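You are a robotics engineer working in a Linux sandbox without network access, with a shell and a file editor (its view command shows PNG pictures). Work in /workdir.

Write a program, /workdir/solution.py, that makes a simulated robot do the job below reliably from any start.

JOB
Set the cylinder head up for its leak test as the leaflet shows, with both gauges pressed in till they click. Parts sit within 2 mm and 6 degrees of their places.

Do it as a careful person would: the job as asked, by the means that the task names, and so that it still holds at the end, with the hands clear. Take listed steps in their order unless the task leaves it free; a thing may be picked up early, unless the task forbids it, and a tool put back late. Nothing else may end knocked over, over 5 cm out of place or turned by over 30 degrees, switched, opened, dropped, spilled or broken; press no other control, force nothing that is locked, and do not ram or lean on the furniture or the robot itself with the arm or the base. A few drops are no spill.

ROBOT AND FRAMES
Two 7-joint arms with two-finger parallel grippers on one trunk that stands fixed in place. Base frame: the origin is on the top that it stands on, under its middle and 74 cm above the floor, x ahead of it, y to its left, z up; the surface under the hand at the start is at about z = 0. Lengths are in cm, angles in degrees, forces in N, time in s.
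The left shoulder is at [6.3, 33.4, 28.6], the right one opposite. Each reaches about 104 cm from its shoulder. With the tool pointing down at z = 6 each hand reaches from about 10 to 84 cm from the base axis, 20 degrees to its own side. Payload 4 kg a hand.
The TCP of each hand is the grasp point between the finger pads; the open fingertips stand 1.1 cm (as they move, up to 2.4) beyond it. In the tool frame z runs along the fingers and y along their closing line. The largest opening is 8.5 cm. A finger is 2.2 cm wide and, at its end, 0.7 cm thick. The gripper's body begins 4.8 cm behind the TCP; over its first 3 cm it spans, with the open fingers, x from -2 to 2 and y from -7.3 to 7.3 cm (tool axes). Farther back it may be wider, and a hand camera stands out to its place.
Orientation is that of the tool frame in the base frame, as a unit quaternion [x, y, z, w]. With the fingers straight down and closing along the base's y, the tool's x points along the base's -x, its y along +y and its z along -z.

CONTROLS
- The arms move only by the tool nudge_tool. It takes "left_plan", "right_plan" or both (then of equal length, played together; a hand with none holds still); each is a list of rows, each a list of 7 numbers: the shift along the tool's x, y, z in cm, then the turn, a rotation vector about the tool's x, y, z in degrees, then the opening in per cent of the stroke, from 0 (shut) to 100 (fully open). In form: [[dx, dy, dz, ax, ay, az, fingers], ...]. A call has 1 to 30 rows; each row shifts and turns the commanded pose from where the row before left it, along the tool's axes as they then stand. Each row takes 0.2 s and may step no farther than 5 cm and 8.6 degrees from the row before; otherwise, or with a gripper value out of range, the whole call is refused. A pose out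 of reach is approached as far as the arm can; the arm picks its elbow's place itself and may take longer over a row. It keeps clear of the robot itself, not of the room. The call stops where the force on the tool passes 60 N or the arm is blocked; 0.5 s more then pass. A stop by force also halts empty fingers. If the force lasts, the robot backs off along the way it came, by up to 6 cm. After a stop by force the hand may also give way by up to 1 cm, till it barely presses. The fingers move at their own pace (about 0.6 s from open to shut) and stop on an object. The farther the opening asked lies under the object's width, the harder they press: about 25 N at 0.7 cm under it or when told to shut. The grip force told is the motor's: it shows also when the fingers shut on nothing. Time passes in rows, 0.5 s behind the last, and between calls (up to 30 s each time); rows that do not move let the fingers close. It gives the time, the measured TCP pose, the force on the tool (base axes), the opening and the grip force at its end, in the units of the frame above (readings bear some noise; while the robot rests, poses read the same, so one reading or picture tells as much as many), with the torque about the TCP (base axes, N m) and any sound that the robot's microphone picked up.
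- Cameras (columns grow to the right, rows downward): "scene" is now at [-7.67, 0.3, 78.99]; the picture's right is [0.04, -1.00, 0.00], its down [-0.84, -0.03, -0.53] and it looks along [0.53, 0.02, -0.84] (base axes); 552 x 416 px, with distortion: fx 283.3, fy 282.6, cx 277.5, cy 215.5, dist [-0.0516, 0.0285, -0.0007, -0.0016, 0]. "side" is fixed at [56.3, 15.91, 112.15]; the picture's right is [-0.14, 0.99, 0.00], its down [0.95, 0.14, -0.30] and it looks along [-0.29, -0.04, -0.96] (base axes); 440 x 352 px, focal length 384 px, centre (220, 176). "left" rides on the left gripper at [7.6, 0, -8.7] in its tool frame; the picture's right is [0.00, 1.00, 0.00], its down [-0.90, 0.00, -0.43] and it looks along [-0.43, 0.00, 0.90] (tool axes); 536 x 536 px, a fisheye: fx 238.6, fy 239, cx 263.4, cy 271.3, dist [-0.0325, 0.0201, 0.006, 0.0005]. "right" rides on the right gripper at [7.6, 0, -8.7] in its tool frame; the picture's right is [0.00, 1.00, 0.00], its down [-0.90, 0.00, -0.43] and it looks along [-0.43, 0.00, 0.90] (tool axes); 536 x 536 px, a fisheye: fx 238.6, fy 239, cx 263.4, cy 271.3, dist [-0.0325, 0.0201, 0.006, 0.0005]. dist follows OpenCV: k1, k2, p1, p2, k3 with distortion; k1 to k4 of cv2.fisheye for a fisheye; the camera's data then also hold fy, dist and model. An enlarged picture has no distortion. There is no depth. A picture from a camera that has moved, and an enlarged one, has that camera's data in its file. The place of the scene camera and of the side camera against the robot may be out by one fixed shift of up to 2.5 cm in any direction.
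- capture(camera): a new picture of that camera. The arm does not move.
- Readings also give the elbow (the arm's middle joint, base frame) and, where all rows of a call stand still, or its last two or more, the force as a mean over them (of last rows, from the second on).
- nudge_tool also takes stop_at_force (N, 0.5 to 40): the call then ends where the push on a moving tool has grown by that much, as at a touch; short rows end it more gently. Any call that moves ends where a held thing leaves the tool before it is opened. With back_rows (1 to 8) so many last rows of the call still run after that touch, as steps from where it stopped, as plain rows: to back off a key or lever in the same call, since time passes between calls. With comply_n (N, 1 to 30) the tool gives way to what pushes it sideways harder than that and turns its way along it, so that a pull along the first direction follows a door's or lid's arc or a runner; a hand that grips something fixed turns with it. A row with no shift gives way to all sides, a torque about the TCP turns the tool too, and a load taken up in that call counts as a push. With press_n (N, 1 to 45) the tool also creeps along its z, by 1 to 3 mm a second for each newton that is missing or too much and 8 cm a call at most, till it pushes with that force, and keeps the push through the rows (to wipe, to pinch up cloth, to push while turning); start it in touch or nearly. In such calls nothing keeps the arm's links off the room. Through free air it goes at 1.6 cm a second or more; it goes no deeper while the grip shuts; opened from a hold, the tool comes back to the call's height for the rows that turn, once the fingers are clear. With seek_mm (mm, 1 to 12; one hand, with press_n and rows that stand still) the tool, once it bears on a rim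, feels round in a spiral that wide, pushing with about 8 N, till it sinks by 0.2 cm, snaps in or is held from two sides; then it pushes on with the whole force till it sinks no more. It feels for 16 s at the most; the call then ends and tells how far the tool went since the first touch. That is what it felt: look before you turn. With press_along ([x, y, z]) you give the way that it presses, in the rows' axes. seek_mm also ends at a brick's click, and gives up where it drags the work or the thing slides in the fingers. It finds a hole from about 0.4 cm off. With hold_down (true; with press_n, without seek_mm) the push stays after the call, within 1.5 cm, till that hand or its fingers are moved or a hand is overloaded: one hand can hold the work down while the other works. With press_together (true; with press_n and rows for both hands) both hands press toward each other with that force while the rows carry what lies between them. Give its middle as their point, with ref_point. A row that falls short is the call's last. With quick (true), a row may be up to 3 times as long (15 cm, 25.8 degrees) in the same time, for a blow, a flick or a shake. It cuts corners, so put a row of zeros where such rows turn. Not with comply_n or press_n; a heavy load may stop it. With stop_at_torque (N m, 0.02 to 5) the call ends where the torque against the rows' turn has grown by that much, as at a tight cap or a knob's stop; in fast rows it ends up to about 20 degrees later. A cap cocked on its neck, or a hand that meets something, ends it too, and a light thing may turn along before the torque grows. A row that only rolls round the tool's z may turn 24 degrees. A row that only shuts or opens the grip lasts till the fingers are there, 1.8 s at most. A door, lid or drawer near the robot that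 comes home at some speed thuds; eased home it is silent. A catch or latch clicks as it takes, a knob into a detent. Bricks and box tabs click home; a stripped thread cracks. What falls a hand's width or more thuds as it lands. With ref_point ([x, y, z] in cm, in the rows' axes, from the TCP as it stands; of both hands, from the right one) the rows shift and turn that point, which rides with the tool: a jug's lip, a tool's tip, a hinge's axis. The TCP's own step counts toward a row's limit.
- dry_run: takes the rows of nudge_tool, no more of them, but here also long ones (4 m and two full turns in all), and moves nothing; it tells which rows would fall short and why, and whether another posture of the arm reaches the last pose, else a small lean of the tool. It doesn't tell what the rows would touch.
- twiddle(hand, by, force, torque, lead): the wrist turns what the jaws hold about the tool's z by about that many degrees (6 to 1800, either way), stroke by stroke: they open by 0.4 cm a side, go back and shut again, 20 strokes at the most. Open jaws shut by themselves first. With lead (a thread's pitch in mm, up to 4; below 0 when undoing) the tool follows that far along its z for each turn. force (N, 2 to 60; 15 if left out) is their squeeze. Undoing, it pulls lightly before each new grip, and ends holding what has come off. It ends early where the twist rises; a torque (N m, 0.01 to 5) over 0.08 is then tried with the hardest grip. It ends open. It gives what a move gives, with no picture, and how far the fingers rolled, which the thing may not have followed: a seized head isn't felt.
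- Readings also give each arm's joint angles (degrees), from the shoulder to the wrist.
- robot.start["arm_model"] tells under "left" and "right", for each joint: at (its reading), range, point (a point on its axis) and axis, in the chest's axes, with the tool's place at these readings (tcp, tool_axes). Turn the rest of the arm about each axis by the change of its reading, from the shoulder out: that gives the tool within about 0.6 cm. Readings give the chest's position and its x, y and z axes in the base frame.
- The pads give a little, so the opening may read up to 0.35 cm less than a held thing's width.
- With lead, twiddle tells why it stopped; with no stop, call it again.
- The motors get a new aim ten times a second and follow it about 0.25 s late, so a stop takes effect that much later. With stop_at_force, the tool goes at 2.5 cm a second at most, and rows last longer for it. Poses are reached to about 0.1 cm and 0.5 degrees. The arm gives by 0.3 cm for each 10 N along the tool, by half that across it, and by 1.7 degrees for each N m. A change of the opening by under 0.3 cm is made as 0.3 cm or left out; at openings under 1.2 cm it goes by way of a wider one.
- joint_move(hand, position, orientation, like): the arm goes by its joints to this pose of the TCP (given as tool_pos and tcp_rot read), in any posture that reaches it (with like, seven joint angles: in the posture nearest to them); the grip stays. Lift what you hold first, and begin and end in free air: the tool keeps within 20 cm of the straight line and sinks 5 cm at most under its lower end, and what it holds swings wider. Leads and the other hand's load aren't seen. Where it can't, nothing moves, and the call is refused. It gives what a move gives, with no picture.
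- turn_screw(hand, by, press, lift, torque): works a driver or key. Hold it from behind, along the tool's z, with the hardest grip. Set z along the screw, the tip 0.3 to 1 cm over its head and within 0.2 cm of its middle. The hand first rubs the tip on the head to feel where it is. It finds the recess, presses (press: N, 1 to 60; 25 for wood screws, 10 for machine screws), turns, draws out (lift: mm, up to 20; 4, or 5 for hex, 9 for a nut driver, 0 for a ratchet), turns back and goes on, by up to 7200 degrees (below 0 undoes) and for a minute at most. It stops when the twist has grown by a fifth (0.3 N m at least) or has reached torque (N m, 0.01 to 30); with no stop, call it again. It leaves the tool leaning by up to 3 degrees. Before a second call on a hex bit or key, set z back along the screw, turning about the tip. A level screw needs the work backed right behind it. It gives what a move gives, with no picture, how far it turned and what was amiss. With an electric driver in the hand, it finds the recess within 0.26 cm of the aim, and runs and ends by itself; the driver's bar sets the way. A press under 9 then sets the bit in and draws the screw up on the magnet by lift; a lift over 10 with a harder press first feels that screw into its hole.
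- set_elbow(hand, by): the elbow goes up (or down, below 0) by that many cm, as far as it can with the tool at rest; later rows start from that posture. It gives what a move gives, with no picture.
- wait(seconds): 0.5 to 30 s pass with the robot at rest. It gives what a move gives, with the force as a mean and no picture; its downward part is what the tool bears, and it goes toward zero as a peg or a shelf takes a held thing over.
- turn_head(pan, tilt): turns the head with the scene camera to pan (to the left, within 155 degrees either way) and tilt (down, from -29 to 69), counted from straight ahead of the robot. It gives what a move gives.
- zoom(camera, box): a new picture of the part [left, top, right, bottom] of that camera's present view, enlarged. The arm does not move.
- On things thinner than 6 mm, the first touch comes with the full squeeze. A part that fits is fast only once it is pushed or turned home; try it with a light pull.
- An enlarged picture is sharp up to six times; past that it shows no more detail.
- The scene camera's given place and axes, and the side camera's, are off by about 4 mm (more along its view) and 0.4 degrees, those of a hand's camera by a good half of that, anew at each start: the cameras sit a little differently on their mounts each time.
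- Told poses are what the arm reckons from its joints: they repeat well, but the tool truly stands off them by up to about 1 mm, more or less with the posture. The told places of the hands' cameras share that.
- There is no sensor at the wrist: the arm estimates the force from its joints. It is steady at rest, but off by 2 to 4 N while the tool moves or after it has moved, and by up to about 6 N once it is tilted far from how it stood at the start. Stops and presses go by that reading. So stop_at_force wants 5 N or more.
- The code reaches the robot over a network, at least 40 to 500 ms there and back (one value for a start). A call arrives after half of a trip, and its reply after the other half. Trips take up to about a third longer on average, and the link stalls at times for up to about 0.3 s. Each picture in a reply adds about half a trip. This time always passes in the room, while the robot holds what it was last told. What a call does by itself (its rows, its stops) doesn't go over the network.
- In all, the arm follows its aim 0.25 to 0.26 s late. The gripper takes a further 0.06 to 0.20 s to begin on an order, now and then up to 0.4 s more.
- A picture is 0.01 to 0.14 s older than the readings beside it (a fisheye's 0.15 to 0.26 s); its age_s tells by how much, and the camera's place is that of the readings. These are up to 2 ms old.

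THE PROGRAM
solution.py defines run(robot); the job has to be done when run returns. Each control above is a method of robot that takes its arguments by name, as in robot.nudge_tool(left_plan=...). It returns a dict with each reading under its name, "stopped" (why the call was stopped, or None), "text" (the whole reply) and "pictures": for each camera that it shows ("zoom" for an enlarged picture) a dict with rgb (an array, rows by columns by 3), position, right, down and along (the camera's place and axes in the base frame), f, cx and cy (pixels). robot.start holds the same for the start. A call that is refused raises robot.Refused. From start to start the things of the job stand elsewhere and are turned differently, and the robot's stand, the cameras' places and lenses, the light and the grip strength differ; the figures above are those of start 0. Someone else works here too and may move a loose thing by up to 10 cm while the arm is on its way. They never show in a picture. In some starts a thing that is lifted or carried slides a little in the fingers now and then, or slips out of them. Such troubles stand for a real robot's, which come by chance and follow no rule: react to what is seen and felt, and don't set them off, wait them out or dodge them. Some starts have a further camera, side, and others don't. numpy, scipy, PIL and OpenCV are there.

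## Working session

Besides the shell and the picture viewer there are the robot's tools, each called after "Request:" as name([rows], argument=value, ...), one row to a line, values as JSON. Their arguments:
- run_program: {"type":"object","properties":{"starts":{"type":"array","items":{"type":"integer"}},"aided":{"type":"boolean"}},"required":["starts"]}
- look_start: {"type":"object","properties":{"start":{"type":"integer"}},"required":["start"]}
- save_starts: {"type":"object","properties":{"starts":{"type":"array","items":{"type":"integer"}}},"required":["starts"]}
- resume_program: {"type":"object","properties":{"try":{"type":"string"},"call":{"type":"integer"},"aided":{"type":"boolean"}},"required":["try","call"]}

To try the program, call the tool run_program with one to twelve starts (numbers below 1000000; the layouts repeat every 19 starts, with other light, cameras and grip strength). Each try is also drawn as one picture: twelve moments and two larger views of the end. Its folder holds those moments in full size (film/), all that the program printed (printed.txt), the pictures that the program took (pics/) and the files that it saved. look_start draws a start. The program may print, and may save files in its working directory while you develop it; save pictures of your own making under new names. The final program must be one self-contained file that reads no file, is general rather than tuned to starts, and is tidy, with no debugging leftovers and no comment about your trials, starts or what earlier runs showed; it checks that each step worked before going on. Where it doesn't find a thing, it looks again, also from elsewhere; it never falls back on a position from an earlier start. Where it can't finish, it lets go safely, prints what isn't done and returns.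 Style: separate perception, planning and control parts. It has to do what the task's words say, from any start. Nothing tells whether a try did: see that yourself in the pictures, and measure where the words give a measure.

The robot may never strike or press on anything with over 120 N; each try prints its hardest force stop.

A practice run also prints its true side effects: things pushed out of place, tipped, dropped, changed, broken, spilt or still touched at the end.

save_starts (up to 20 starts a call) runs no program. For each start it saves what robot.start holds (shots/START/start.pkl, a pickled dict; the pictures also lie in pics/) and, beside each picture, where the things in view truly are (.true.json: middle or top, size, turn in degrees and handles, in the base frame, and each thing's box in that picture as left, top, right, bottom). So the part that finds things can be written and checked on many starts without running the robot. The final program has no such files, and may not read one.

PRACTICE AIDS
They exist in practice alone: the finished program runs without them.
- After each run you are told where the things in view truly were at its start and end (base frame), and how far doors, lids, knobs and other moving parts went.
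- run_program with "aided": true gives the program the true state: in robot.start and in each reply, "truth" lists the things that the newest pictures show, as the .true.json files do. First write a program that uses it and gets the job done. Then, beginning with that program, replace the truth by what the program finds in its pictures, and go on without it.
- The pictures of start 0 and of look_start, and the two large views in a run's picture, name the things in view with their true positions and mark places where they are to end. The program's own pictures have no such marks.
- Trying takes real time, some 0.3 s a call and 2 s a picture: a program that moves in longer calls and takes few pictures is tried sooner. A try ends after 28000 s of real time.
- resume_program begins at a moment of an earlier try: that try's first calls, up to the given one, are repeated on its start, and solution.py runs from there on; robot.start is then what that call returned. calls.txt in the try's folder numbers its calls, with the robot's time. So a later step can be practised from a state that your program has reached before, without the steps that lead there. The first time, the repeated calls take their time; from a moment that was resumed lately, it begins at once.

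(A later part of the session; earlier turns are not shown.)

```bash
cd /workdir; export OMP_NUM_THREADS=1; cat tmp/why.py; cat src/60_grips.py
```

```text
# why is there no pick?  why.py run-dir shape [checkpoint index]
import sys; sys.path.insert(0,'/workdir'); sys.path.insert(0,'/workdir/tmp')
from t10 import *
from rv import state
np.set_printoptions(precision=2,suppress=True,linewidth=200)
def restore(d,i=-1):
    s=int(d.split('start')[1])%19; job=world(s); sc=job.scout; St=state(d,i); sc.things=St['things']; sc.placed={PLACES[a]:sc.things[b] for a,b in St['placed'].items()}
    sc.wall=Box(*St['wall']); sc.unseen={}; job.worker.failed=St['failed']
    for h in HANDS: sc.park(h)
    return job
if __name__=='__main__':
  job=restore(sys.argv[1],int(sys.argv[3]) if len(sys.argv)>3 else -1); sc=job.scout; shape=SH[sys.argv[2]]
  print([(t.shape.name[0],t.middle.round(1).tolist(),round(angle(t.axis,Z))) for t in sc.loose()])
  for part in sc.loose(shape):
   for hand in (hand_for(shape),other(hand_for(shape))):
    sc.make_room(hand,part.middle); sp=sc.space(hand,[part])
    print(hand,part.middle,part.axis,'burdens',[t.shape.name for t in burdens(part,sc.loose(),sc.things)])
    H=holds(sp,part,grips_of(shape),[]); print(len(H))
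    place=[p for p in PLACES if p.shape is shape and p not in sc.placed][0]
    over=solids_of(t for t in sc.things if t is not part and t.shape not in HOLES)
    for cost,g,tool,op in H[:4]:
        z=g.tool[:3,2]
        print('%.2f'%cost,'w',g.width,'pitch %.0f'%np.degrees(np.arctan2(-z[0],-z[2])),tool[:3,2].round(2),op,'post',len(sp.best_postures([tool])[1]),'in',way_in(sp,tool,op) is not None,'out',way_out(sp,part,tool,g.width,over),'puts',len(plan_insertions(sp,place,sc.home(place),g)),len(job.worker.set_downs(sp,part,g)))
# =============================================================================
# Planning: where each part belongs, and how to take it and put it down
# =============================================================================

@dataclass(eq=False)
class Place:
    """Where a part belongs; heights count up from where it is home."""
    shape: object
    base: object            # the shape that it sits on
    home: np.ndarray        # its pose in that shape's frame
    clear: float            # the height at which it is clear of the base
    entry: float            # the height at which it meets its hole
    short: float            # the height from which it may be let go
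    play: float             # how far off the middle its hole still catches it
    feel: float             # the force on the way in that counts as being blocked
    push: float             # the force that it is pushed home with


PLACES = ([Place(shape, HEAD, pose((x, y, VALVE_TIP)), DECK - VALVE_TIP, GUIDE - VALVE_TIP, 4.2, 0.3, 8, 8)
           for shape in SEATS for x, y in SEATS[shape]]
          + [Place(DOWEL, HEAD, pose((x, y, DECK - 1.0)), 1.0, 1.0, 0.3, 0.15, 14, 16) for x, y in DOWEL_HOLES]
          + [Place(PLATE, HEAD, pose(DECK * Z), 1.6, 1.6, 0.0, 0.15, 12, 16)]
          + [Place(GAUGE, PLATE, pose((x, y, BOSS_TOP - 1.4)), 1.4, 1.4, 0.0, 0.2, 14, 30) for x, y in BOSSES])

HOVER = 3.0                 # how far over a place the straight moves begin
LAST_BIT = 2.5              # how far the hand goes along its fingers on its way to a part
BEARINGS = pose(rotation=turn(Z, np.arange(0, 360, 45)))        # the ways round in which a part is set aside


@dataclass(eq=False)
class Grip:
    """A way to hold a shape: the tool's pose in the shape's frame, and the width between the pads."""
    tool: np.ndarray
    width: float
    cost: float = 0.0
    firm: bool = True       # fit to put the part in its place; the others only serve to set it aside
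    give: float = 0.4       # by how much less than the width the pads may end up apart


def blindness(shape, pitch):
    """The cost of a lean at which a valve's head hides its stem, or the camera cannot see the deck around a dowel."""
    return 0.04 * max(0, 35 - abs(pitch - 45) if shape in SEATS else -30 - pitch if shape is DOWEL else 0)


def grips(shape, low, high, width, heights, pitches, bites, cost=0.0, firm=True):
    """Grips across the part of a shape between two heights, leaning by each pitch from its axis."""
    line_ = np.linspace(low * Z, high * Z, 27)
    others = [solid for solid in shape.solids if solid.high[1] > width / 2 + 0.1]
    for height, pitch, bite, side in grid(heights, pitches, bites, (0, -0.5, 0.5)):
        tool = pose(height * Z, turn(Y, 180 + pitch)) @ pose((side, 0, bite - fingertip(width)))
        x, _, z = carry(inverse(tool), line_).T
        inside = np.minimum(PAD_HALF - np.abs(x), fingertip(width) - z)
        touch = np.mean(inside > 0.1) * (high - low)
        way_in = tool @ pose(-np.outer((0, 0.5, 1, 2, 3), Z))
        free = min(clearance(carry(way_in, hand_points(width + 0.6)), others).min(),
                   clearance(carry(tool, hand_points(width)), others).min())
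        if free > 0.25 and inside.max() > 0.22 and touch > min(0.8, 0.9 * (high - low)):
            yield Grip(tool, width, cost + 0.008 * abs(pitch) + firm * blindness(shape, pitch) + 0.2 * abs(side)
                       + max(0, 0.8 - inside.max()), firm)


def pinches(shape, bite, sides):
    """Grips from the side on the two end faces of a turned shape's widest section."""
    radius, low, high = shape.sections[-1]
    for way, side, spin in grid((1, -1), either_way(sides), (0, 7.5)):
        place = (radius - bite + fingertip(high - low), side, (low + high) / 2)
        tool = pose(rotation=turn(Z, spin)) @ pose(place, frame(-X, way * Y))
        yield Grip(tool, high - low, 2.3 + 0.6 * side ** 2, firm=False)


def slanted_pinches(shape):
    """Grips from the side that close at a slant to a short pin, for one against an edge; it may turn between them."""
    for slant, lean, side in grid(either_way(range(15, 76, 15)), either_way((0, 15, 30)), either_way((0, 0.45, 0.8))):
        width = np.abs(turn(Y, slant)[2]) @ (2 * shape.radius, 0, shape.length)
        rotation = frame(-X, Y) @ turn(Z, slant) @ turn(Y, lean)
        tool = pose(shape.middle, rotation) @ pose((side, 0, 0.3 - fingertip(width)))
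        if carry(tool, hand_points(width))[:, 0].min() > 0.08 - shape.radius:
            yield Grip(tool, width, 4 + 0.6 * side ** 2, firm=False, give=width - 0.8)


def either_way(values):
    return sorted({sign * value for value in values for sign in (1, -1)}, key=abs)


@functools.lru_cache(None)
def grips_of(shape):
    steep, flat = either_way(range(0, 76, 15)), either_way(range(45, 136, 15))
    if shape is PLATE:
        return list(grips(shape, 1.5, 4.5, 2.0, [3.4], either_way((0, 15, 30)), [1.2]))
    if shape is GAUGE:
        return [*grips(shape, 2.6, 4.4, 4.16, [3.6], steep, (0.5, 0.9)), *pinches(shape, 1.1, (0, 0.7)),
                *grips(shape, 2.6, 4.4, 4.16, [3.4], either_way((90, 120, 135, 150)), (0.35, 0.7), firm=False),
                *grips(shape, 0.0, 0.7, 0.95, (0.0, 0.3), either_way((115, 135, 150)), [0.4], 1.5, firm=False)]
    if shape is DOWEL:
        return [*grips(shape, 0.13, 2.47, 1.16, (1.7, 2.1), steep + [-85, 85], (0.1, 0.22, 0.35)),
                *pinches(shape, 0.9, (0, 0.5, 0.85)), *slanted_pinches(shape)]
    return [*grips(shape, 8.5, 8.8, 2 * shape.radius, [8.65], steep, (0.5, 0.9)),
            *grips(shape, 0.5, 7.3, 0.53, (6.6, 5.5, 4.4, 3.5, 2.6, 1.5), flat, [0.4], firm=False),
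            *pinches(shape, 0.5, (0, 0.6, 1.0, 1.35))]


def spins(shape):
    """The turns that leave a shape as it is."""
    turns = pose(rotation=turn(Z, (0, 180) if shape is PLATE else np.arange(0, 360, 15)))
    return np.vstack([turns, turns @ pose(shape.length * Z, turn(X, 180))]) if shape is DOWEL else turns


def levelled(shape, where):
    """The same pose of a turned shape, with its y level."""
    return where if shape is PLATE else pose(where[:3, 3], frame(where[:3, 2], Z + 0.001 * X))


def release_width(grip):
    """How far the fingers open to let go; shut ones, which only press, stay shut."""
    return grip.width + (1.0 if grip.firm else 1.6) if grip.width else 0.0


@dataclass
class Put:
    """The part's pose when home, the height over that at which it is let go, and where the way in begins."""
    home: np.ndarray
    short: float
    hover: np.ndarray
    posture: np.ndarray
    cost: float


def plan_puts(space, shape, grip, homes, clear, most_short, lean=93):
    """Ways to put a held part down at one of some poses with the tool leaning by no more than that, the best first."""
    homes = (homes[:, None] @ spins(shape)).reshape(-1, 4, 4)
    tools = homes @ grip.tool
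    keep = (angle(tools[:, :3, 2], -Z) < lean) & (np.abs(tools[:, 2, 1]) < 0.4) & space.arm.reaches(tools)
    homes, tools, points = homes[keep], tools[keep], hand_points(release_width(grip), 0.8)
    shorts = np.full(len(tools), np.inf)
    for short in spread(0, most_short, 0.3):
        unsolved = np.flatnonzero(np.isinf(shorts))
        if len(unsolved):
            shorts[unsolved[space.gaps(shifted(tools[unsolved], short * Z), points, 1.0) > 0.25]] = short
    found = []
    for home, tool, short in zip(homes, tools, shorts):
        way = [shifted(tool, (clear + HOVER) * Z), shifted(tool, min(short, most_short) * Z)]
        postures, costs = space.best_postures(way) if np.isfinite(short) else ([], [])
        if len(costs) and space.gaps(way[0], points) > 1.5:
            room = space.gaps(way[1], hand_points(0, 0.8)[-200:], 3.0)
            found.append(Put(home, short, way[0], postures[0, 0],
                             costs[0] + 0.5 * short / (most_short + 0.1) + 0.2 * (3 - room)))
    return sorted(found, key=lambda put: put.cost)[:5]


def plan_insertions(space, place, home, grip):
    return plan_puts(space, place.shape, grip, home[None], place.clear, place.short) if grip.firm else []


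def free_spots(space, part, boards):
    """New spots on the bench around the boards that have room for a part; first the handy ones near the first board."""
    spots = grid(spread(21, 60, 3), spread(-60, 60, 3), [0])
    spots = spots[(np.min([norm(spots - board.middle) for board in boards], 0) < 21) & (norm(spots - part.middle) > 5)]
    room = clearance(spots + Z, [solid for solid in space.solids if solid is not TABLE] + [space.arm.column], 11)
    span = norm((spots - space.arm.shoulder)[:, :2])
    order = np.argsort(0.1 * norm(spots - part.middle) + 5 * (norm(spots - boards[0].middle) > 21)
                       + np.abs(span - np.clip(span, 36, 68)) - room)
    return spots[order[room[order] > part.shape.length / 2 + 2]]


def plan_hanging_puts(space, part, grip, boards):
    """Ways to let go of a part that has turned in the fingers, as it hangs and with its lowest point on the bench."""
    hanging = Thing(part.shape, pose(rotation=turn(Y, 180)) @ inverse(grip.tool))
    foot = hanging.middle * (1, 1, 0) + carry(hanging.pose, skin_of(part.shape, 0.3))[:, 2].min() * Z
    resting = BEARINGS @ shifted(hanging.pose, -foot)
    puts = (plan_puts(space, part.shape, grip, pose(site) @ resting, 1.5, 3.0, 40)
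            for site in free_spots(space, part, boards)[::3])
    return next(filter(None, puts), [])


def is_handy(space, part):
    """Whether the hand could take a part as it lies, with a firm grip that does not lean far from its axis."""
    steep = [grip for grip in grips_of(part.shape) if grip.firm and grip.tool[2, 2] < -0.45]
    return any(len(space.best_postures([tool])[1]) and way_in(space, tool, opening) is not None
               for _, _, tool, opening in holds(space, part, steep, [])[:40])


def plan_set_downs(space, part, grip, boards, drop, choosy=False):
    """Ways to set a part aside from no higher than `drop`; if choosy, only such that it is handy afterwards.

    The plate goes back to where it was.  Gauges and dowels are stood up if that can be done; a dowel may be let go
    leaning a little, as it rights itself.
    """
    shape = part.shape
    if shape is PLATE:
        return plan_puts(space, shape, grip, part.pose[None], 1.0, drop)
    spots = free_spots(space, part, boards)[:30 if choosy else 12:3]
    standing, leaning = (pose()[None], drop / 3, 93, 0), (BEARINGS @ pose(0.06 * Z, turn(Y, 8)), drop / 3, 93, 0)
    lying = BEARINGS @ lying_pose(shape), drop, 53 + 10 * drop, 6 * (shape is DOWEL)
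    upright = {DOWEL: [standing, leaning], GAUGE: [standing]}.get(shape, []) if grip.firm else []
    for resting, most_short, lean, cost in upright + [lying]:
        for site in spots:
            homes = [home for home in pose(site) @ resting if not choosy or is_handy(space, Thing(shape, home))]
            puts = plan_puts(space, shape, grip, np.reshape(homes, (-1, 4, 4)), 1.5, most_short, lean)
            if puts:
                return [replace(put, cost=put.cost + cost) for put in puts]
    return []


@dataclass
class Pick:
    """How to take a part: the tool's pose at it, the opening on the way in and the way out."""
    part: Thing
    grip: Grip
    tool: np.ndarray
    opening: float
    standoff: np.ndarray
    lift: np.ndarray
    posture: np.ndarray
    cost: float


def distance_between(a, b):
    return clearance(carry(a.pose, skin_of(a.shape, 0.3)), b.solids(), 20).min()


def burdens(part, loose, things):
    """The loose parts that lie on this one."""
    def lies_on(thing):
        skin = carry(thing.pose, skin_of(thing.shape, 0.3))
        gaps = clearance(skin, part.solids())
        return gaps.min() < 0.3 and clearance(skin[gaps.argmin()] + 0.5 * Z, part.solids()) > gaps.min() + 0.3

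    return [thing for thing in loose if thing is not part and hole_of(thing, things) is None and lies_on(thing)]


def holds(space, part, grips_, failed):
    """The grips on a part for which the hand has room, as (cost, grip, tool, opening), the best first."""
    found = []
    for grip in grips_:
        tools = levelled(part.shape, part.pose) @ spins(part.shape) @ grip.tool
        tools = tools[(tools[:, 2, 2] < -0.35) & (np.abs(tools[:, 2, 1]) < 0.6) & space.arm.reaches(tools)]
        shut = space.gaps(tools, hand_points(grip.width), 1.0)
        tools, shut = tools[shut > 0.08], shut[shut > 0.08]
        for play in (0.8, 0.3):
            points = hand_points(grip.width + 2 * play)
            gaps = np.min([shut] + [space.gaps(tools @ pose(-back * Z), points, 1.0) for back in (0, 1.5, 3.5)], 0)
            costs = (grip.cost + 1.5 * (0.8 - np.minimum(gaps, 0.8)) + 0.3 / (gaps + 0.2) + (0.8 - play)
                     + 0.5 * (1 + tools[:, 2, 2]) + np.abs(tools[:, 2, 1])
                     + sum(2 * np.exp(-norm((tools - tool)[:, :3].reshape(-1, 12)) ** 2) for tool in failed))
            found += [(costs[i], grip, tools[i], grip.width + 2 * play) for i in np.flatnonzero(gaps > 0.08)]
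            tools, shut = tools[gaps < 0.6], shut[gaps < 0.6]
    return sorted(found, key=lambda entry: entry[0])


def way_in(space, tool, opening):
    """The nearest pose in free air from which the hand can go on to a part, the last bit along its fingers."""
    for way in unit([-Z, *(0.5 * turn(Z, np.arange(0, 360, 60)) @ X - Z)]):
        tools = tool @ pose(np.outer(np.arange(0.5, 12), way) - LAST_BIT * Z)
        gaps = space.gaps(tools, hand_points(opening, 0.8), 2.0)
        free = 3 + np.flatnonzero(gaps[3:] > 1.6)
        if len(free) and gaps[:free[0]].min() > 0.1:
            return tools[free[0]]
    return None


def way_out(space, part, tool, width, overhangs):
    """The shortest straight lift that takes a held part into free air past the solids that may overhang it."""
    skin = carry(inverse(tool) @ part.pose, skin_of(part.shape))
    upright = part.axis[2] > 0.99
    for way in [Z] if upright else unit([Z, Z - tool[:3, 2], *(Z + 0.7 * turn(Z, np.arange(0, 360, 45)) @ X)]):
        lengths = np.arange(0, 16.1, 1.0)
        tools = shifted(tool, np.outer(lengths, way))
        fingers = space.gaps(tools, hand_points(width, 0.8), 3.0)
        rub = clearance(carry(tools, skin), overhangs, 1.0).min(1)
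        free = np.flatnonzero((np.minimum(fingers, space.gaps(tools, skin, 3.0)) > 2.4) & (lengths > 3))
        if len(free) and fingers[:free[0]].min() > 0.05 and rub[:free[0]].min() > min(rub[0], 0.1) - 0.15:
            return lengths[free[0]] * way
    return None


def plan_picks(space, part, grips_, overhangs, puts, failed, enough=6):
    """Ways to take a part, the best first; `puts` gives the ways to put it down from a grip."""
    found, put_cost = [], functools.lru_cache(None)(lambda grip: min([put.cost for put in puts(grip)] + [np.inf]))
    for cost, grip, tool, opening in holds(space, part, grips_, failed):
        if len(found) >= enough and cost > found[0].cost - 1.0 or len(found) >= 3 * enough:
            break
        standoff = way_in(space, tool, opening) if len(space.best_postures([tool])[1]) else None
        if standoff is None:
            continue
        lift = way_out(space, part, tool, grip.width, overhangs) if np.isfinite(put_cost(grip)) else None
        postures, costs = ([], []) if lift is None else space.best_postures([standoff, tool, shifted(tool, lift)])
        if len(costs):
            cost += costs[0] + put_cost(grip)
            found.append(Pick(part, grip, tool, opening, standoff, lift, postures[0, 0], cost))
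            found.sort(key=lambda pick: pick.cost)
    return found
```

```bash
cd /workdir; export OMP_NUM_THREADS=1; cat tmp/mcwall.py; grep -nE "found|TROUBLE|picks|TAKE|spot|STOP|INJECT" runs/037_start1009/trace.txt | cut -c1-200 | head -60; sed -n 1,80p src/20_models.py | head -5; grep -n "^HEAD\|^DOWEL\|^GAUGE_BOARD\|^VALVE_BOARD" -A7 src/20_models.py
```

```text
# parts that have rolled against something
import sys; sys.path.insert(0,'/workdir'); sys.path.insert(0,'/workdir/tmp')
from mc import *
def rolled(kind,seed):
    job,place,part,s=case(kind,seed); sc=job.scout; rnd=np.random.default_rng(seed+77); shape=part.shape
    S=solids_of(sc.others(part))+[x.column for x in job.body.arms.values()]+[MAST]; head=sc.things[0].middle; side=1 if kind=='v' else -1
    while 1:
        c=np.array([head[0]+rnd.uniform(-12,18),head[1]+side*rnd.uniform(0,48),0])
        P=pose(c,turn(Z,rnd.uniform(0,360)))@lying_pose(shape)
        if 0<clearance(carry(P,skin_of(shape,.3))+.03*Z,S).min()<0.15: break
    part.pose=P; return job,place,part,s
def exact():
    job,place,part,s=None,None,None,None
    job=world(5); sc=job.scout
    for p in PLACES[:9]:
        L=sc.loose(p.shape) or [Thing(p.shape,pose())]; L[0].pose=sc.home(p); sc.placed[p]=L[0]; sc.things+=[t for t in L[:1] if t not in sc.things]
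    part=sc.loose(DOWEL)[0]; R=turn(Z,-25)@frame(X,Z); part.pose=pose(np.array([36.3,-11.9,.58])-R@DOWEL.middle,R)
    return job,PLACES[9],part,5
if __name__=='__main__':
  for seed in range(int(sys.argv[2]),int(sys.argv[3])):
    job,place,part,s=exact() if seed<0 else rolled(sys.argv[1],seed); sc=job.scout; t0=time.time()
    for h in HANDS: sc.park(h)
    near=min(sc.others(part),key=lambda t:distance_between(part,t)).shape.name
    try: hand,picks,direct=job.choose(place); p=picks[0]; out=hand[0]+(' direct ' if direct else ' aside ')+('' if p.part is part else 'OTHERPART ')+('SLANT ' if p.grip.give>.4 else '')+'w%.1f cost %.1f'%(p.grip.width,p.cost)
    except Trouble: out='NOPICK'
    print(seed,'L%d'%s,part.middle,part.axis,near,out,'t%.0f'%(time.time()-t0),flush=True)
35: 208.9   found v 12r 13r 14r 15r 16r [1] ['t 0.87/1.00 [ 35.1 -19.7   2.4] 0'] t18
36: 208.9   found v [2] ['g 0.96/1.00 [ 24.2 -28.4   2.7] 1', 'g 0.94/1.00 [ 24.1 -20.9   2.7] 0'] t3
37: 208.9   found v [2] ['d 0.92/1.00 [ 43.2 -17.6   1.3] 180', 'd 0.87/1.00 [ 19.6 -36.5   1.3] 0'] t32
38: 208.9   picks dowel [ 43.23 -17.58   1.3 ] 180 3 w1.2 pitch -45 op 1.8 cost 6.6 z[-0.35  0.61 -0.71] lift [0. 0. 4.] t33.1
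39: 208.9 TAKE right  | call 105 real 204
43: 248.0   spot v 17r dowel 0.90 [ 43.22 -17.62   1.3 ] d [-0.01 -0.05 -0.  ] 0.0
53: 272.1 INJECT DROP at [ 19.   -10.98   1.18] [0.94 0.34 0.  ] 1.2
61: 303.8   found v 19r 20r 21r 22r 23r [1] ['d 0.75/1.00 [ 17.9 -10.6   0.6] 90'] t35
62: 303.8   picks dowel [ 19.61 -36.45   1.3 ] 0 0  t21.7
63: 303.8   picks dowel [ 19.61 -36.45   1.3 ] 0 0  t15.6
64: 303.8   picks dowel [ 19.61 -36.45   1.3 ] 0 0  t15.1
65: 303.8   picks dowel [ 19.61 -36.45   1.3 ] 0 0  t14.9
66: 303.8   picks dowel [ 19.61 -36.45   1.3 ] 0 0  t16.1
67: 303.8   picks dowel [ 19.61 -36.45   1.3 ] 0 0  t15.4
68: 303.8   picks dowel [ 19.61 -36.45   1.3 ] 0 0  t20.7
69: 303.8   picks dowel [ 19.61 -36.45   1.3 ] 0 0  t24.5
70: 303.8   picks dowel [ 19.61 -36.45   1.3 ] 0 6 w1.2 pitch 60 op 2.8 cost 4.4 z[-0.61  0.61 -0.5 ] lift [0. 0. 4.] t9.4
71: 303.8 TAKE right  | call 157 real 446
75: 342.3   spot v 24r dowel 0.90 [ 19.58 -36.48   1.3 ] d [-0.03 -0.03  0.  ] 0.0
85: 366.9 INJECT DROP at [36.43 -0.76  1.18] [0.94 0.34 0.  ] 0.8999999999999999
94: 404.9   found v 26r 27r 28r 29r 30r [1] [] t75
96: 404.9   picks dowel [ 17.88 -10.62   0.58] 90 11 w1.2 pitch 85 op 2.8 cost 5.9 z[-0.09  0.02 -1.  ] lift [0. 0. 4.] t7.6
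97: 404.9 TAKE right  | call 209 real 574
102: 445.4   spot v 31r dowel 0.91 [ 17.85 -10.6    0.58] d [-0.02  0.02  0.  ] 0.1
109: 462.0     REFUSED joint_move was refused: it found no way there; nothing moved
132: 532.4   found v 39r 40r 41r 42r 43r [1] [] t72
139: 599.2   found v 44r 45r 46r 47r 48r [1] [] t30
146: 654.0   found v 49r 50r 51r 52r 53r [1] ['d 0.80/1.00 [37.5 -5.2  0.6] 90'] t10
147: 654.0   picks dowel [37.49 -5.22  0.58] 90 0  t2.1
148: 654.0   picks dowel [37.49 -5.22  0.58] 90 0  t5.2
158: 705.0   found v 54l 55l 56l 57l 58l [4, 4] ['e 0.85/0.57 [24.8 41.   4.8] 0', 'e 0.83/0.60 [29.4 34.5  4.8] 0', 'e 0.83/0.60 [22.4 30.8  4.8] 0', 'e 0.83/0.41 [31.1 50.7  0.8] 83', 'i 0.81/0.56 [
160: 746.1   picks dowel [37.49 -5.22  0.58] 90 0  t2.3
161: 746.1   picks dowel [37.49 -5.22  0.58] 90 0  t3.8
163: 756.2   picks dowel [37.49 -5.22  0.58] 90 0  t5.5
164: 756.2   picks dowel [37.49 -5.22  0.58] 90 0  t4.8
165: 756.2   picks dowel [37.49 -5.22  0.58] 90 0  t4.4
166: 756.2   picks dowel [37.49 -5.22  0.58] 90 0  t5.0
167: 756.2 !! TROUBLE no dowel can be gripped
176: 804.0   picks dowel [37.54 -5.19  0.58] 90 0  t1.6
177: 804.0   picks dowel [37.54 -5.19  0.58] 90 0  t4.6
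179: 820.6   picks dowel [37.54 -5.19  0.58] 90 0  t2.0
180: 820.6   picks dowel [37.54 -5.19  0.58] 90 0  t2.5
181: 820.6   picks dowel [37.54 -5.19  0.58] 90 0  t2.3
182: 820.6   picks dowel [37.54 -5.19  0.58] 90 0  t2.3
183: 820.6   picks dowel [37.54 -5.19  0.58] 90 0  t2.4
184: 820.6   picks dowel [37.54 -5.19  0.58] 90 0  t2.4
185: 820.6 !! TROUBLE no dowel can be gripped
194: 864.4   picks dowel [37.54 -5.19  0.58] 90 0  t2.0
195: 864.4   picks dowel [37.54 -5.19  0.58] 90 0  t2.6
197: 879.0   picks dowel [37.54 -5.19  0.58] 90 0  t1.2
198: 879.0   picks dowel [37.54 -5.19  0.58] 90 0  t2.4
199: 879.0   picks dowel [37.54 -5.19  0.58] 90 0  t2.3
200: 879.0   picks dowel [37.54 -5.19  0.58] 90 0  t2.3
201: 879.0   picks dowel [37.54 -5.19  0.58] 90 0  t4.2
202: 879.0   picks dowel [37.54 -5.19  0.58] 90 0  t4.0
203: 879.0 !! TROUBLE no dowel can be gripped
204: 879.0 DEV STOP
# =============================================================================
# Models: the shapes of the job's things and of the robot's hand
# =============================================================================
# A shape has solids, for collisions and for what it hides, and an outline:
# points on its edges, each with a tangent, a polarity (1: brighter to the left
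98:DOWEL = Turned("dowel", [(0.58, 0, 2.6)],
99-               rims=[(0.45, 2.6, 45, 90, 0, 20, 0), (0.58, 2.47, 0, 45, 0, 20, 0),
100-                     (0.45, 0.0, -90, -45, 0, 20, 0), (0.58, 0.13, -45, 0, 0, 20, 0)],
101-               flanks=[(0.58, 0.3, 0.58, 2.3, 12, 1)])
102-
103-GAUGE = Turned("gauge", [(0.48, 0, 1.4), (0.85, 1.4, 2.4), (2.1, 2.4, 4.6)],
104-               rims=[(1.85, 4.61, 85, 90, 1, 40, 0), (2.08, 4.4, 0, 45, 0, 32, 0),
105-                     (2.08, 2.6, -45, 0, 0, 32, 1), (0.47, 0.1, -45, 0, 0, 8, 1)],
--
111:DOWEL_HOLES = [(4.0, -11.4), (-4.0, 11.4)]
112:HEAD = Rigid("cylinder head", [block(6.55, 12.55, 0, DECK), block(7.5, 14, 0, 1.6)],
113-             [rectangle(6.55, 12.5, DECK, 1, 0.45)]
114-             + [ring(x, y, DECK, 0.7, -1, 20) for x, y in DOWEL_HOLES]
115-             + [ring(x, y, SEAT, shape.radius + 0.16, -1, 24, 1) for shape in SEATS for x, y in SEATS[shape]]
116-             + [ring(0, y, DECK, 4.67, -1, 30, 1) for y in (-5.5, 5.5)], middle=DECK)
117-
118-# What shows of a valve guide in an empty seat, in the frame of the valve that belongs there.
119-EMPTY_SEAT = Rigid("empty seat", [], [ring(0, 0, GUIDE - VALVE_TIP, radius, 0, 24) for radius in (0.7, 0.45)],
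--
133:VALVE_BOARD = Rigid("valve board", [block(6, 10.5, 0, 3.4)], [rectangle(6, 10.5, 3.4, 0, 0.6, range(4))], middle=3.4)
134:GAUGE_BOARD = Rigid("gauge board", [block(10.5, 13.5, 0, 1.4)], [rectangle(10.5, 13.5, 1.4, 0, 0.8, range(4))],
135-                    middle=1.4)
136-HOLES = {VALVE_BOARD: [(x, y, 0.4) for x in (-3, 3) for y in (-7.8, -2.6, 2.6, 7.8)],
137-         GAUGE_BOARD: [(-7 * side, y * side, 0.4) for side in (1, -1) for y in (10, 5.5, -1, -8.5)]}
138-
139-# The leaflet leans back like an easel and faces -x.
140-LEAFLET = Rigid("leaflet", [block(9.7, 21, 0, 0.5), Box((0, -21, 0), (9, 21, 30.5), pose((-9.6, 0, 0), turn(Y, 29.2)))],
141-                [polygon([(-9.5, 21, 0.1), (-9.5, -21, 0.1), (5.3, -21, 26.5), (5.3, 21, 26.5)], 0, 1.0, (0, 1, 0, 2))])
```

```bash
cd /workdir; grep -l "can be gripped" runs/*/printed.txt | while read f; do echo $f $(grep -c "can be gripped" $f) $(tail -1 $f); done; cat src/50_arms.py | sed -n 1,400p | grep -n "class Space" ; sed -n '/^class Space/,/^def look_poses/p' src/50_arms.py; sed -n '/^STROKE/,$p' src/20_models.py; cat src/70_robot.py
```

```text
runs/017_start0/printed.txt 14 Not done: exhaust valve, exhaust valve, exhaust valve, dowel, dowel, test plate, gauge, gauge
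runs/017_start1/printed.txt 12 Not done: dowel, test plate, gauge, gauge
runs/018_start1/printed.txt 3 DEV STOP
runs/018_start6/printed.txt 3 DEV STOP
runs/019_start11/printed.txt 3 DEV STOP
runs/019_start12/printed.txt 3 DEV STOP
runs/023_start319/printed.txt 1 DEV STOP
runs/026_start19007/printed.txt 9 DEV STOP
runs/036_start608005/printed.txt 23 Not done: dowel, test plate, gauge, gauge
runs/037_start1009/printed.txt 3 DEV STOP
118:class Space:
class Space:
    """Where one arm may go, with the points of its hand and of what that holds."""

    def __init__(self, arm, posture, solids, points):
        self.arm, self.posture, self.solids, self.points = arm, np.array(posture), solids, points

    def gaps(self, tools, points=None, enough=4.0):
        points = self.points if points is None else points
        return clearance(carry(tools, points), self.solids + [self.arm.column], enough).min(-1)

    def best_postures(self, tools, since=None):
        """The clear postures through these tool poses, the handiest first, with their costs."""
        postures = self.arm.postures(np.array(tools))
        if not len(postures):
            return postures, np.zeros(0)
        flat = postures.reshape(-1, 7)
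        gaps = self.arm.link_gaps(flat, self.solids).reshape(len(postures), -1).min(1)
        elbows = self.arm.chain(postures[:, 0])[0][:, 3, 2]
        travel = np.abs(postures[:, 0] - (self.posture if since is None else since))
        cramp = np.maximum(np.array([30, 20, 30, 8, 30, 20, 30]) - self.arm.room(postures).min(1), 0).sum(1)
        twist = np.maximum(np.abs(postures[:, 0, [0, 2, 4]]) - 70, 0).sum(1)
        costs = (0.015 * twist + 0.03 * cramp + 0.2 * np.maximum(5 - gaps, 0) + 0.03 * np.maximum(62 - elbows, 0)
                 + 0.004 * travel.max(1) + 0.001 * travel.sum(1)
                 + 0.003 * np.abs(np.diff(postures, axis=1)).sum((1, 2)))
        order = [i for i in np.argsort(costs) if gaps[i] > 1.0]
        return postures[order], costs[order]

    def margins(self, postures, enough=4.0):
        tools = self.arm.chain(postures)[1]
        return np.minimum(self.gaps(tools, enough=enough), self.arm.link_gaps(postures, self.solids) + 1.0)

    def is_free(self, start, end):
        """Whether the straight way by the joints keeps clear, the more so the farther from its ends."""
        travel, ends = np.abs(end - start).max(), self.margins(np.array([start, end]))
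        share = spread(0, 1, 2.5 / max(travel, 2.5))[:, None]
        postures = start + share * (end - start)
        least = np.minimum(ends - 0.2 * np.abs(ends) - 0.05, FREE_AIR)
        wanted = np.minimum((least + 0.03 * travel * np.hstack([share, 1 - share])).min(1), 3.0)
        return all((self.margins(postures[i::4]) > wanted[i::4]).all() for i in (2, 0, 1, 3) if len(postures) > i)

    def path(self, goal):
        """Postures that lead to a goal by straight, free ways; None where none is found."""
        if self.margins(goal[None])[0] < 0.25:
            return None
        way = self.join([self.posture], [goal], 100) or self.join(self.to_room(self.posture), self.to_room(goal), 300)
        return way and self.straightened(way)

    def around(self, posture, degrees, count):
        """Postures scattered about this one."""
        return np.clip(posture + degrees * RANDOM.normal(size=(count, 7)), self.arm.low + 10, self.arm.high - 10)

    def to_room(self, posture):
        """A way in short steps out of a narrow place."""
        way = [posture]
        for _ in range(8):
            steps = np.vstack([way[-1], self.around(way[-1], 4, 40), self.around(way[-1], 10, 80)])
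            room = self.margins(steps, 8.0)
            better = [i for i in np.argsort(-room)[:6] if room[i] > room[0] + 0.1 and room[0] < 7]
            way += next(([steps[i]] for i in better if self.is_free(way[-1], steps[i])), [])
        return way

    def join(self, first, last, attempts):
        """A way that begins as one way does and ends as the other begins, found by growing both at random."""
        start, goal, trees = first[-1], last[-1], [[first], [last]]
        if self.is_free(start, goal):
            return first + last[::-1]
        for attempt in range(attempts):
            via = self.around(start + RANDOM.uniform(-0.1, 1.1) * (goal - start), 12 + attempt / 5, 1)[0]
            if self.margins(via[None])[0] < 3:
                continue
            ways = []
            for tree in trees:
                nearest = sorted(tree, key=lambda way: len(way) * 30 + np.abs(way[-1] - via).max())[:3]
                way = next((way + [via] for way in nearest if self.is_free(way[-1], via)), None)
                if way:
                    tree.append(way)
                    ways.append(way)
            if len(ways) == 2:
                return ways[0] + ways[1][-2::-1]
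        return None

    def straightened(self, way):
        """The way's later postures, with more between where the tool would swing wide or dip."""
        result = []
        for start, end in zip(way, way[1:]):
            share = np.linspace(0, 1, 13)[:, None]
            places = self.arm.chain(start + share * (end - start))[1][:, :3, 3]
            wide = norm(places - places[0] - share * (places[-1] - places[0])).max() > 15
            if wide or places[:, 2].min() < places[[0, -1], 2].min() - 3.5:
                result += self.straightened([start, (start + end) / 2, end])
            else:
                result.append(end)
        return result


def look_poses(space, mount, target, way, distance, roll=None):
STROKE, PAD_LENGTH, PAD_HALF = 8.5, 3.75, 1.1


def fingertip(opening):
    """How far the fingertips stand beyond the TCP; they swing on links as they open."""
    return np.sqrt(5.71 ** 2 - (opening / 2 - 0.49) ** 2) - 3.28


def finger_solids(opening):
    inner, tip = opening / 2, fingertip(opening)
    knuckle = np.array([0, inner + 2.7, tip - 4.4])
    link = np.array([0, 5.8 + 0.13 * opening, tip - 8.8 - 0.15 * opening]) - knuckle
    finger = [Box((-PAD_HALF, inner, tip - PAD_LENGTH), (PAD_HALF, inner + 0.7, tip)),
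              Box((-0.75, inner + 0.7, tip - PAD_LENGTH), (0.75, inner + 1.25, tip - 0.6)),
              Box((-1.5, inner, tip - 5.5), (1.5, inner + 2.9, tip - PAD_LENGTH + 0.15)),
              block(1.4, 0.8, -0.6, norm(link) + 0.6, pose(knuckle, frame(link, X)))]
    return finger + [solid.at(pose(rotation=turn(Z, 180))) for solid in finger]


PALM = block(2.0, 3.2, -7, -4.4)
HAND_BODY = [PALM, block(2.0, 4.4, -10.3, -6.5), cylinder(3.9, -17, -10.2),
             Box((-6, -1.6, -12.5), (-3.2, 1.6, -8.5)), Box((6, -1.6, -12.1), (10.1, 1.6, -8.4)),
             Box((3.5, -4.8, -17.4), (8.3, 4.8, -14.3))]


# =============================================================================
# Control: the robot's hands and cameras
# =============================================================================

class Trouble(Exception):
    """A step did not work; the job looks again, first around the place given, and goes on from what it finds."""

    def __init__(self, what, where=None):
        super().__init__(what)
        self.where = where


class Body:
    """The robot's controls in terms of poses, with its newest readings."""

    def __init__(self, robot):
        self.robot, self.readings, self.clicks = robot, dict(robot.start), 0
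        self.arms = {hand: Arm(robot.start, hand) for hand in HANDS}
        pictures = robot.start["pictures"]
        self.lenses = {hand: pictures.get(hand) or robot.capture(camera=hand)["pictures"][hand] for hand in HANDS}
        self.told_mount = {hand: inverse(self.tool(hand)) @ camera_pose(self.lenses[hand]) for hand in HANDS}
        self.mount, self.metal = dict(self.told_mount), dict.fromkeys(HANDS, 200.0)
        self.asked = {hand: min(self.opening(hand), STROKE) for hand in HANDS}

    def call(self, control, **arguments):
        try:
            reply = getattr(self.robot, control)(**arguments)
        except self.robot.Refused as refusal:
            raise Trouble(f"{control} was refused: {refusal}") from refusal
        self.readings.update(reply)
        self.clicks += any(sound in str(reply.get("heard")) for sound in ("snap", "click"))
        return reply

    def tool(self, hand):
        return pose(self.readings[hand + "_tool_pos"], Rotation.from_quat(self.readings[hand + "_tcp_rot"]).as_matrix())

    def posture(self, hand):
        return np.array(self.readings[hand + "_joint angles"])

    def opening(self, hand):
        return self.readings[hand + "_opening"]

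    def solids(self, hand, body=HAND_BODY):
        return [solid.at(self.tool(hand)) for solid in finger_solids(self.opening(hand)) + body]

    def rows(self, hand, legs):
        """The rows that take the tool in straight lines through poses, each with its own step."""
        rows, last = [], self.tool(hand)
        for end, step in legs:
            start, (length, turned) = last, gap(last, end)
            count = int(max(length / step, turned / min(8.0, 4 * step))) + 1
            for i in range(count):
                now = between(start, end, (i + 1) / count)
                move, last = inverse(last) @ now, now
                rows.append([*move[:3, 3].tolist(), *rotvec(move[:3, :3]).tolist(), 100 * self.asked[hand] / STROKE])
        return rows

    def slide(self, hand, *legs, force):
        """Goes through each (pose, step) in a straight line, till it meets that force; tells whether it arrived."""
        rows = self.rows(hand, legs)
        for first in range(0, len(rows), 30):
            if self.call("nudge_tool", **{hand + "_plan": rows[first:first + 30]}, stop_at_force=force)["stopped"]:
                break
        length, turned = gap(self.tool(hand), legs[-1][0])
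        return length < 0.3 and turned < 2.5

    def set_opening(self, hand, width):
        self.asked[hand] = float(np.clip(width, 0, STROKE))
        self.call("nudge_tool", **{hand + "_plan": [[0, 0, 0, 0, 0, 0, 100 * self.asked[hand] / STROKE]]})

    def swing(self, hand, space, tool, posture):
        """Goes to a pose by the joints along a free path; tells whether it got there.

        Where the robot refuses, the hand rises a little, so that the next try begins with more room.
        """
        arm = self.arms[hand]
        way = space.path(arm.exact(posture, tool))
        for posture in way or ():
            goal = tool if posture is way[-1] else arm.chain(posture)[1][0]
            try:
                reply = self.call("joint_move", hand=hand, position=goal[:3, 3].tolist(), like=posture.tolist(),
                                  orientation=Rotation.from_matrix(goal[:3, :3]).as_quat().tolist())
            except Trouble:
                higher = shifted(self.tool(hand), 5 * Z)
                if higher[2, 3] < 30 and space.gaps(shifted(higher, np.outer((-3, 0), Z))).min() > FREE_AIR:
                    self.slide(hand, (higher, 1.0), force=12)
                return False
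            if reply["stopped"]:
                raise Trouble(f"the {hand} arm did not arrive: {reply['stopped']}", self.tool(hand)[:3, 3])
            if posture is not way[-1] and np.abs(self.posture(hand) - posture).max() > 25:
                return False
        return way is not None

    def rest(self, hand):
        """Waits till the arm has stopped swaying."""
        for _ in range(5):
            before = self.tool(hand)
            self.call("wait", seconds=0.5)
            length, turned = gap(before, self.tool(hand))
            if length < 0.025 and turned < 0.08:
                break

    def view(self, hand, points, tiles=1, margin=0.0):
        """An enlarged picture of some points from that hand's camera, with the arm at rest."""
        points = (points[:, None] + margin * np.vstack([np.eye(3), -np.eye(3)])).reshape(-1, 3)
        boxes = zoom_boxes(self.lenses[hand], self.tool(hand) @ self.mount[hand], points, tiles)
        picture = stitch([self.call("zoom", camera=hand, box=box)["pictures"]["zoom"] for box in boxes])
        own = [solid.grown(0.06) for solid in self.solids(hand, [PALM]) + self.solids(other(hand))]
        return View(picture, camera_pose(picture) @ inverse(self.told_mount[hand]) @ self.mount[hand],
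                    own + [arm.column for arm in self.arms.values()], self.metal[hand])
```

```bash
cd /workdir; cat src/10_geometry.py | sed -n 1,200p; cat tmp/mc.py | head -50
```

```text
# =============================================================================
# Geometry
# =============================================================================

X, Y, Z = np.eye(3)


def dot(a, b):
    return np.einsum("...i,...i->...", a, b)


def norm(v):
    return np.sqrt(dot(v, v))


def largest(v):
    return functools.reduce(np.maximum, np.moveaxis(v, -1, 0))


def unit(v):
    v = np.asarray(v, float)
    return v / (norm(v)[..., None] + 1e-12)


def angle(a, b):
    return np.degrees(np.arccos(np.clip(dot(unit(a), unit(b)), -1, 1)))


def turn(axis, degrees):
    """Rotation matrices about a unit axis, for one angle or many."""
    return Rotation.from_rotvec(np.radians(degrees)[..., None] * np.asarray(axis, float)).as_matrix()


def rotvec(rotation):
    return Rotation.from_matrix(rotation).as_rotvec(degrees=True)


def pose(place=np.zeros(3), rotation=np.eye(3)):
    """One pose, or a stack of them."""
    place, rotation = np.asarray(place, float), np.asarray(rotation, float)
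    matrix = np.zeros(np.broadcast_shapes(place.shape[:-1], rotation.shape[:-2]) + (4, 4))
    matrix[..., :3, :3], matrix[..., :3, 3], matrix[..., 3, 3] = rotation, place, 1
    return matrix


def small_pose(six):
    """The pose for a shift and a rotation vector."""
    return pose(six[..., :3], Rotation.from_rotvec(six[..., 3:], degrees=True).as_matrix())


def inverse(matrix):
    back = np.swapaxes(matrix[..., :3, :3], -1, -2)
    return pose(-(back @ matrix[..., :3, 3:])[..., 0], back)


def carry(matrix, points):
    """Points moved by a pose; a stack of poses gives a stack of point sets."""
    shift = matrix[:3, 3] if matrix.ndim == 2 else matrix[..., None, :3, 3]
    return np.asarray(points, float) @ np.swapaxes(matrix[..., :3, :3], -1, -2).copy() + shift


def shifted(matrix, shift):
    return pose(matrix[..., :3, 3] + shift, matrix[..., :3, :3])


def frame(z, towards_x=(0.8, 0.6, 0.01)):
    """A rotation whose z is given and whose x lies as near to towards_x as it can."""
    z = unit(z)
    y = unit(np.cross(z, towards_x))
    return np.stack([np.cross(y, z), y, z], -1)


def least_turn(start, end):
    """The smallest rotation that takes one direction to another."""
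    return turn(unit(np.cross(start, end)), angle(start, end))


def between(a, b, share):
    turned = Rotation.from_rotvec(share * rotvec(a[:3, :3].T @ b[:3, :3]), degrees=True)
    return pose(a[:3, 3] + share * (b[:3, 3] - a[:3, 3]), a[:3, :3] @ turned.as_matrix())


def gap(a, b):
    """How far two poses are apart, as a length and an angle."""
    return norm(a[:3, 3] - b[:3, 3]), norm(rotvec(a[:3, :3].T @ b[:3, :3]))


def spread(low, high, step):
    return np.linspace(low, high, max(2, int(np.ceil(abs(high - low) / step)) + 1))


def grid(*axes):
    return np.stack(np.meshgrid(*axes, indexing="ij"), -1).reshape(-1, len(axes))


def circle(middle, radius):
    return middle + radius * turn(Z, np.arange(0, 360, 30)) @ X


def slab(start, way, low, high):
    """Where a line enters and leaves the space between two bounds."""
    way = np.where(np.abs(way) < 1e-9, 1e-9, way)
    a, b = (low - start) / way, (high - start) / way
    return np.minimum(a, b), np.maximum(a, b)


@dataclass
class Box:
    """A box between two corners that are given in the frame of a pose."""
    low: tuple
    high: tuple
    where: np.ndarray = field(default_factory=pose)

    def at(self, where):
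        return type(self)(self.low, self.high, where @ self.where)

    def grown(self, by):
        return type(self)(np.subtract(self.low, by), np.add(self.high, by), self.where)

    def bounds(self):
        """The middle and half sides of an upright box around it."""
        half = np.abs(self.where[:3, :3]) @ np.subtract(self.high, self.low) / 2
        return carry(self.where, np.add(self.low, self.high) / 2), half

    def edges(self):
        """The ends of its twelve edges, in its own frame."""
        corners = grid(*zip(self.low, self.high))
        return [(corners[i], corners[i + step]) for step in (1, 2, 4) for i in range(8) if not i & step]

    def excess(self, local):
        return np.maximum(self.low - local, local - self.high)

    def passage(self, start, way):
        enter, leave = slab(start, way, self.low, self.high)
        return largest(enter), -largest(-leave)

    def distance(self, points):
        over = self.excess(carry(inverse(self.where), points))
        return norm(np.maximum(over, 0)) + np.minimum(largest(over), 0)

    def hides(self, points, eye):
        """Whether the line of sight from the eye to each point passes through it."""
        back = inverse(self.where)
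        start = carry(back, eye)
        enter, leave = self.passage(start, carry(back, points) - start)
        return (enter < leave) & (enter < 1) & (leave > 0)

    def skin(self, step):
        """Points on its surface."""
        points = grid(*[spread(a, b, step) for a, b in zip(self.low, self.high)])
        outer = (np.isclose(points, self.low) | np.isclose(points, self.high)).any(1)
        return carry(self.where, points[outer])


class Cylinder(Box):
    """The cylinder along z that fills a box centred on that axis."""

    def excess(self, local):
        z = local[..., 2]
        return np.stack([norm(local[..., :2]) - self.high[0], np.maximum(self.low[2] - z, z - self.high[2])], -1)

    def passage(self, start, way):
        place, run = start[..., :2], way[..., :2]
        square = dot(run, run) + 1e-12
        middle = -dot(place, run) / square
        half = np.sqrt(np.maximum(middle ** 2 - (dot(place, place) - self.high[0] ** 2) / square, 0))
        enter, leave = slab(start[..., 2], way[..., 2], self.low[2], self.high[2])
        return np.maximum(enter, middle - half), np.minimum(leave, middle + half)

    def skin(self, step):
        radius = self.high[0]
        a, z = grid(spread(0, 2 * np.pi, min(step / radius, 1.6))[1:], spread(self.low[2], self.high[2], step)).T
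        return carry(self.where, np.stack([radius * np.cos(a), radius * np.sin(a), z], -1))


def cylinder(radius, low, high, where=pose()):
    return Cylinder((-radius, -radius, low), (radius, radius, high), where)


def block(half_x, half_y, low, high, where=pose()):
    return Box((-half_x, -half_y, low), (half_x, half_y, high), where)


def clearance(points, solids, enough=5.0):
    """Each point's distance from the nearest solid, counted up to `enough`."""
    flat = points.reshape(-1, 3)
    nearest, columns = np.full(len(flat), float(enough)), flat.T.copy()
    for solid in solids:
        middle, half = solid.bounds()
        near = np.flatnonzero(np.abs(columns[2] - middle[2]) < half[2] + enough)
        for i in (1, 0):
            near = near[np.abs(columns[i, near] - middle[i]) < half[i] + enough]
        if len(near):
            nearest[near] = np.minimum(nearest[near], solid.distance(flat[near]))
    return nearest.reshape(points.shape[:-1])


def hidden(points, eye, solids):
    result = np.zeros(points.shape[:-1], bool)
    for solid in solids:
# Monte Carlo: can a dropped part be taken?
import sys; sys.path.insert(0,'/workdir'); sys.path.insert(0,'/workdir/tmp')
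from t10 import *
np.set_printoptions(precision=1,suppress=True)
def case(kind,seed):
    rnd=np.random.default_rng(seed); s=int(rnd.integers(19))
    job=world(s); sc=job.scout; head=sc.things[0]
    shape={'d':DOWEL,'g':GAUGE,'G':GAUGE,'v':[INTAKE,EXHAUST][seed%2]}[kind]
    places=[p for p in PLACES if p.shape is shape]; place=places[-1]
    for p in PLACES[:PLACES.index(place)+1]:
        L=sc.loose(p.shape); part=L[rnd.integers(len(L))] if L else Thing(p.shape,shifted(head.pose,[0,20,0]))
        if not L: sc.things.append(part)
        if p is not place: part.pose=sc.home(p); sc.placed[p]=part
    a,b=part.middle.copy(),sc.home(place)[:3,3]; S=solids_of(sc.others(part))+[x.column for x in job.body.arms.values()]+[MAST]
    while 1:
        c=(a+rnd.random()*(b-a)+rnd.normal(size=3)*5)*(1,1,0)
        base=pose(4.6*Z,turn(X,180)) if kind=='G' else lying_pose(shape)
        z=0
        for t in sc.things[:3]:
            if t.shape is not LEAFLET and t.solids()[0].distance(c+.5*Z)<-.3: z=t.shape.middle[2]
        if z>5 and shape is GAUGE: z+=1
        P=pose(c+z*Z,turn(Z,rnd.uniform(0,360)))@base
        if clearance(carry(P,skin_of(shape,.3))+.03*Z,S).min()>-.01: break
    part.pose=P
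    return job,place,part,s
if __name__=='__main__':
  for seed in range(int(sys.argv[2]),int(sys.argv[3])):
    job,place,part,s=case(sys.argv[1],seed); sc=job.scout; out=[]; t0=time.time(); m=part.middle-sc.things[0].pose[:3,3]
    for h in HANDS: sc.park(h)
    for k in range(4):
        try: hand,picks,direct=job.choose(place)
        except Trouble: out.append('FAIL%s'%part.middle); break
        p=picks[0]; out.append(('' if hand==hand_for(place.shape) else 'OTHER')+('' if direct else 'aside ')+desc(p))
        if direct: break
        t1=time.time(); P=job.worker.set_downs(sc.space(hand,[p.part]),p.part,p.grip,0.9,True); out.append('(%s %.0fs)'%('handy' if P else 'NOT',time.time()-t1)); p.part.pose=(P or job.worker.set_downs(sc.space(hand,[p.part]),p.part,p.grip))[0].home; p.part.pose=settled(p.part,sc.things) if abs(p.part.axis[2])<.9 else pose(p.part.middle*(1,1,0))
    print(seed,'L%d'%s,m,*out,'t%.0f'%(time.time()-t0),flush=True)
```

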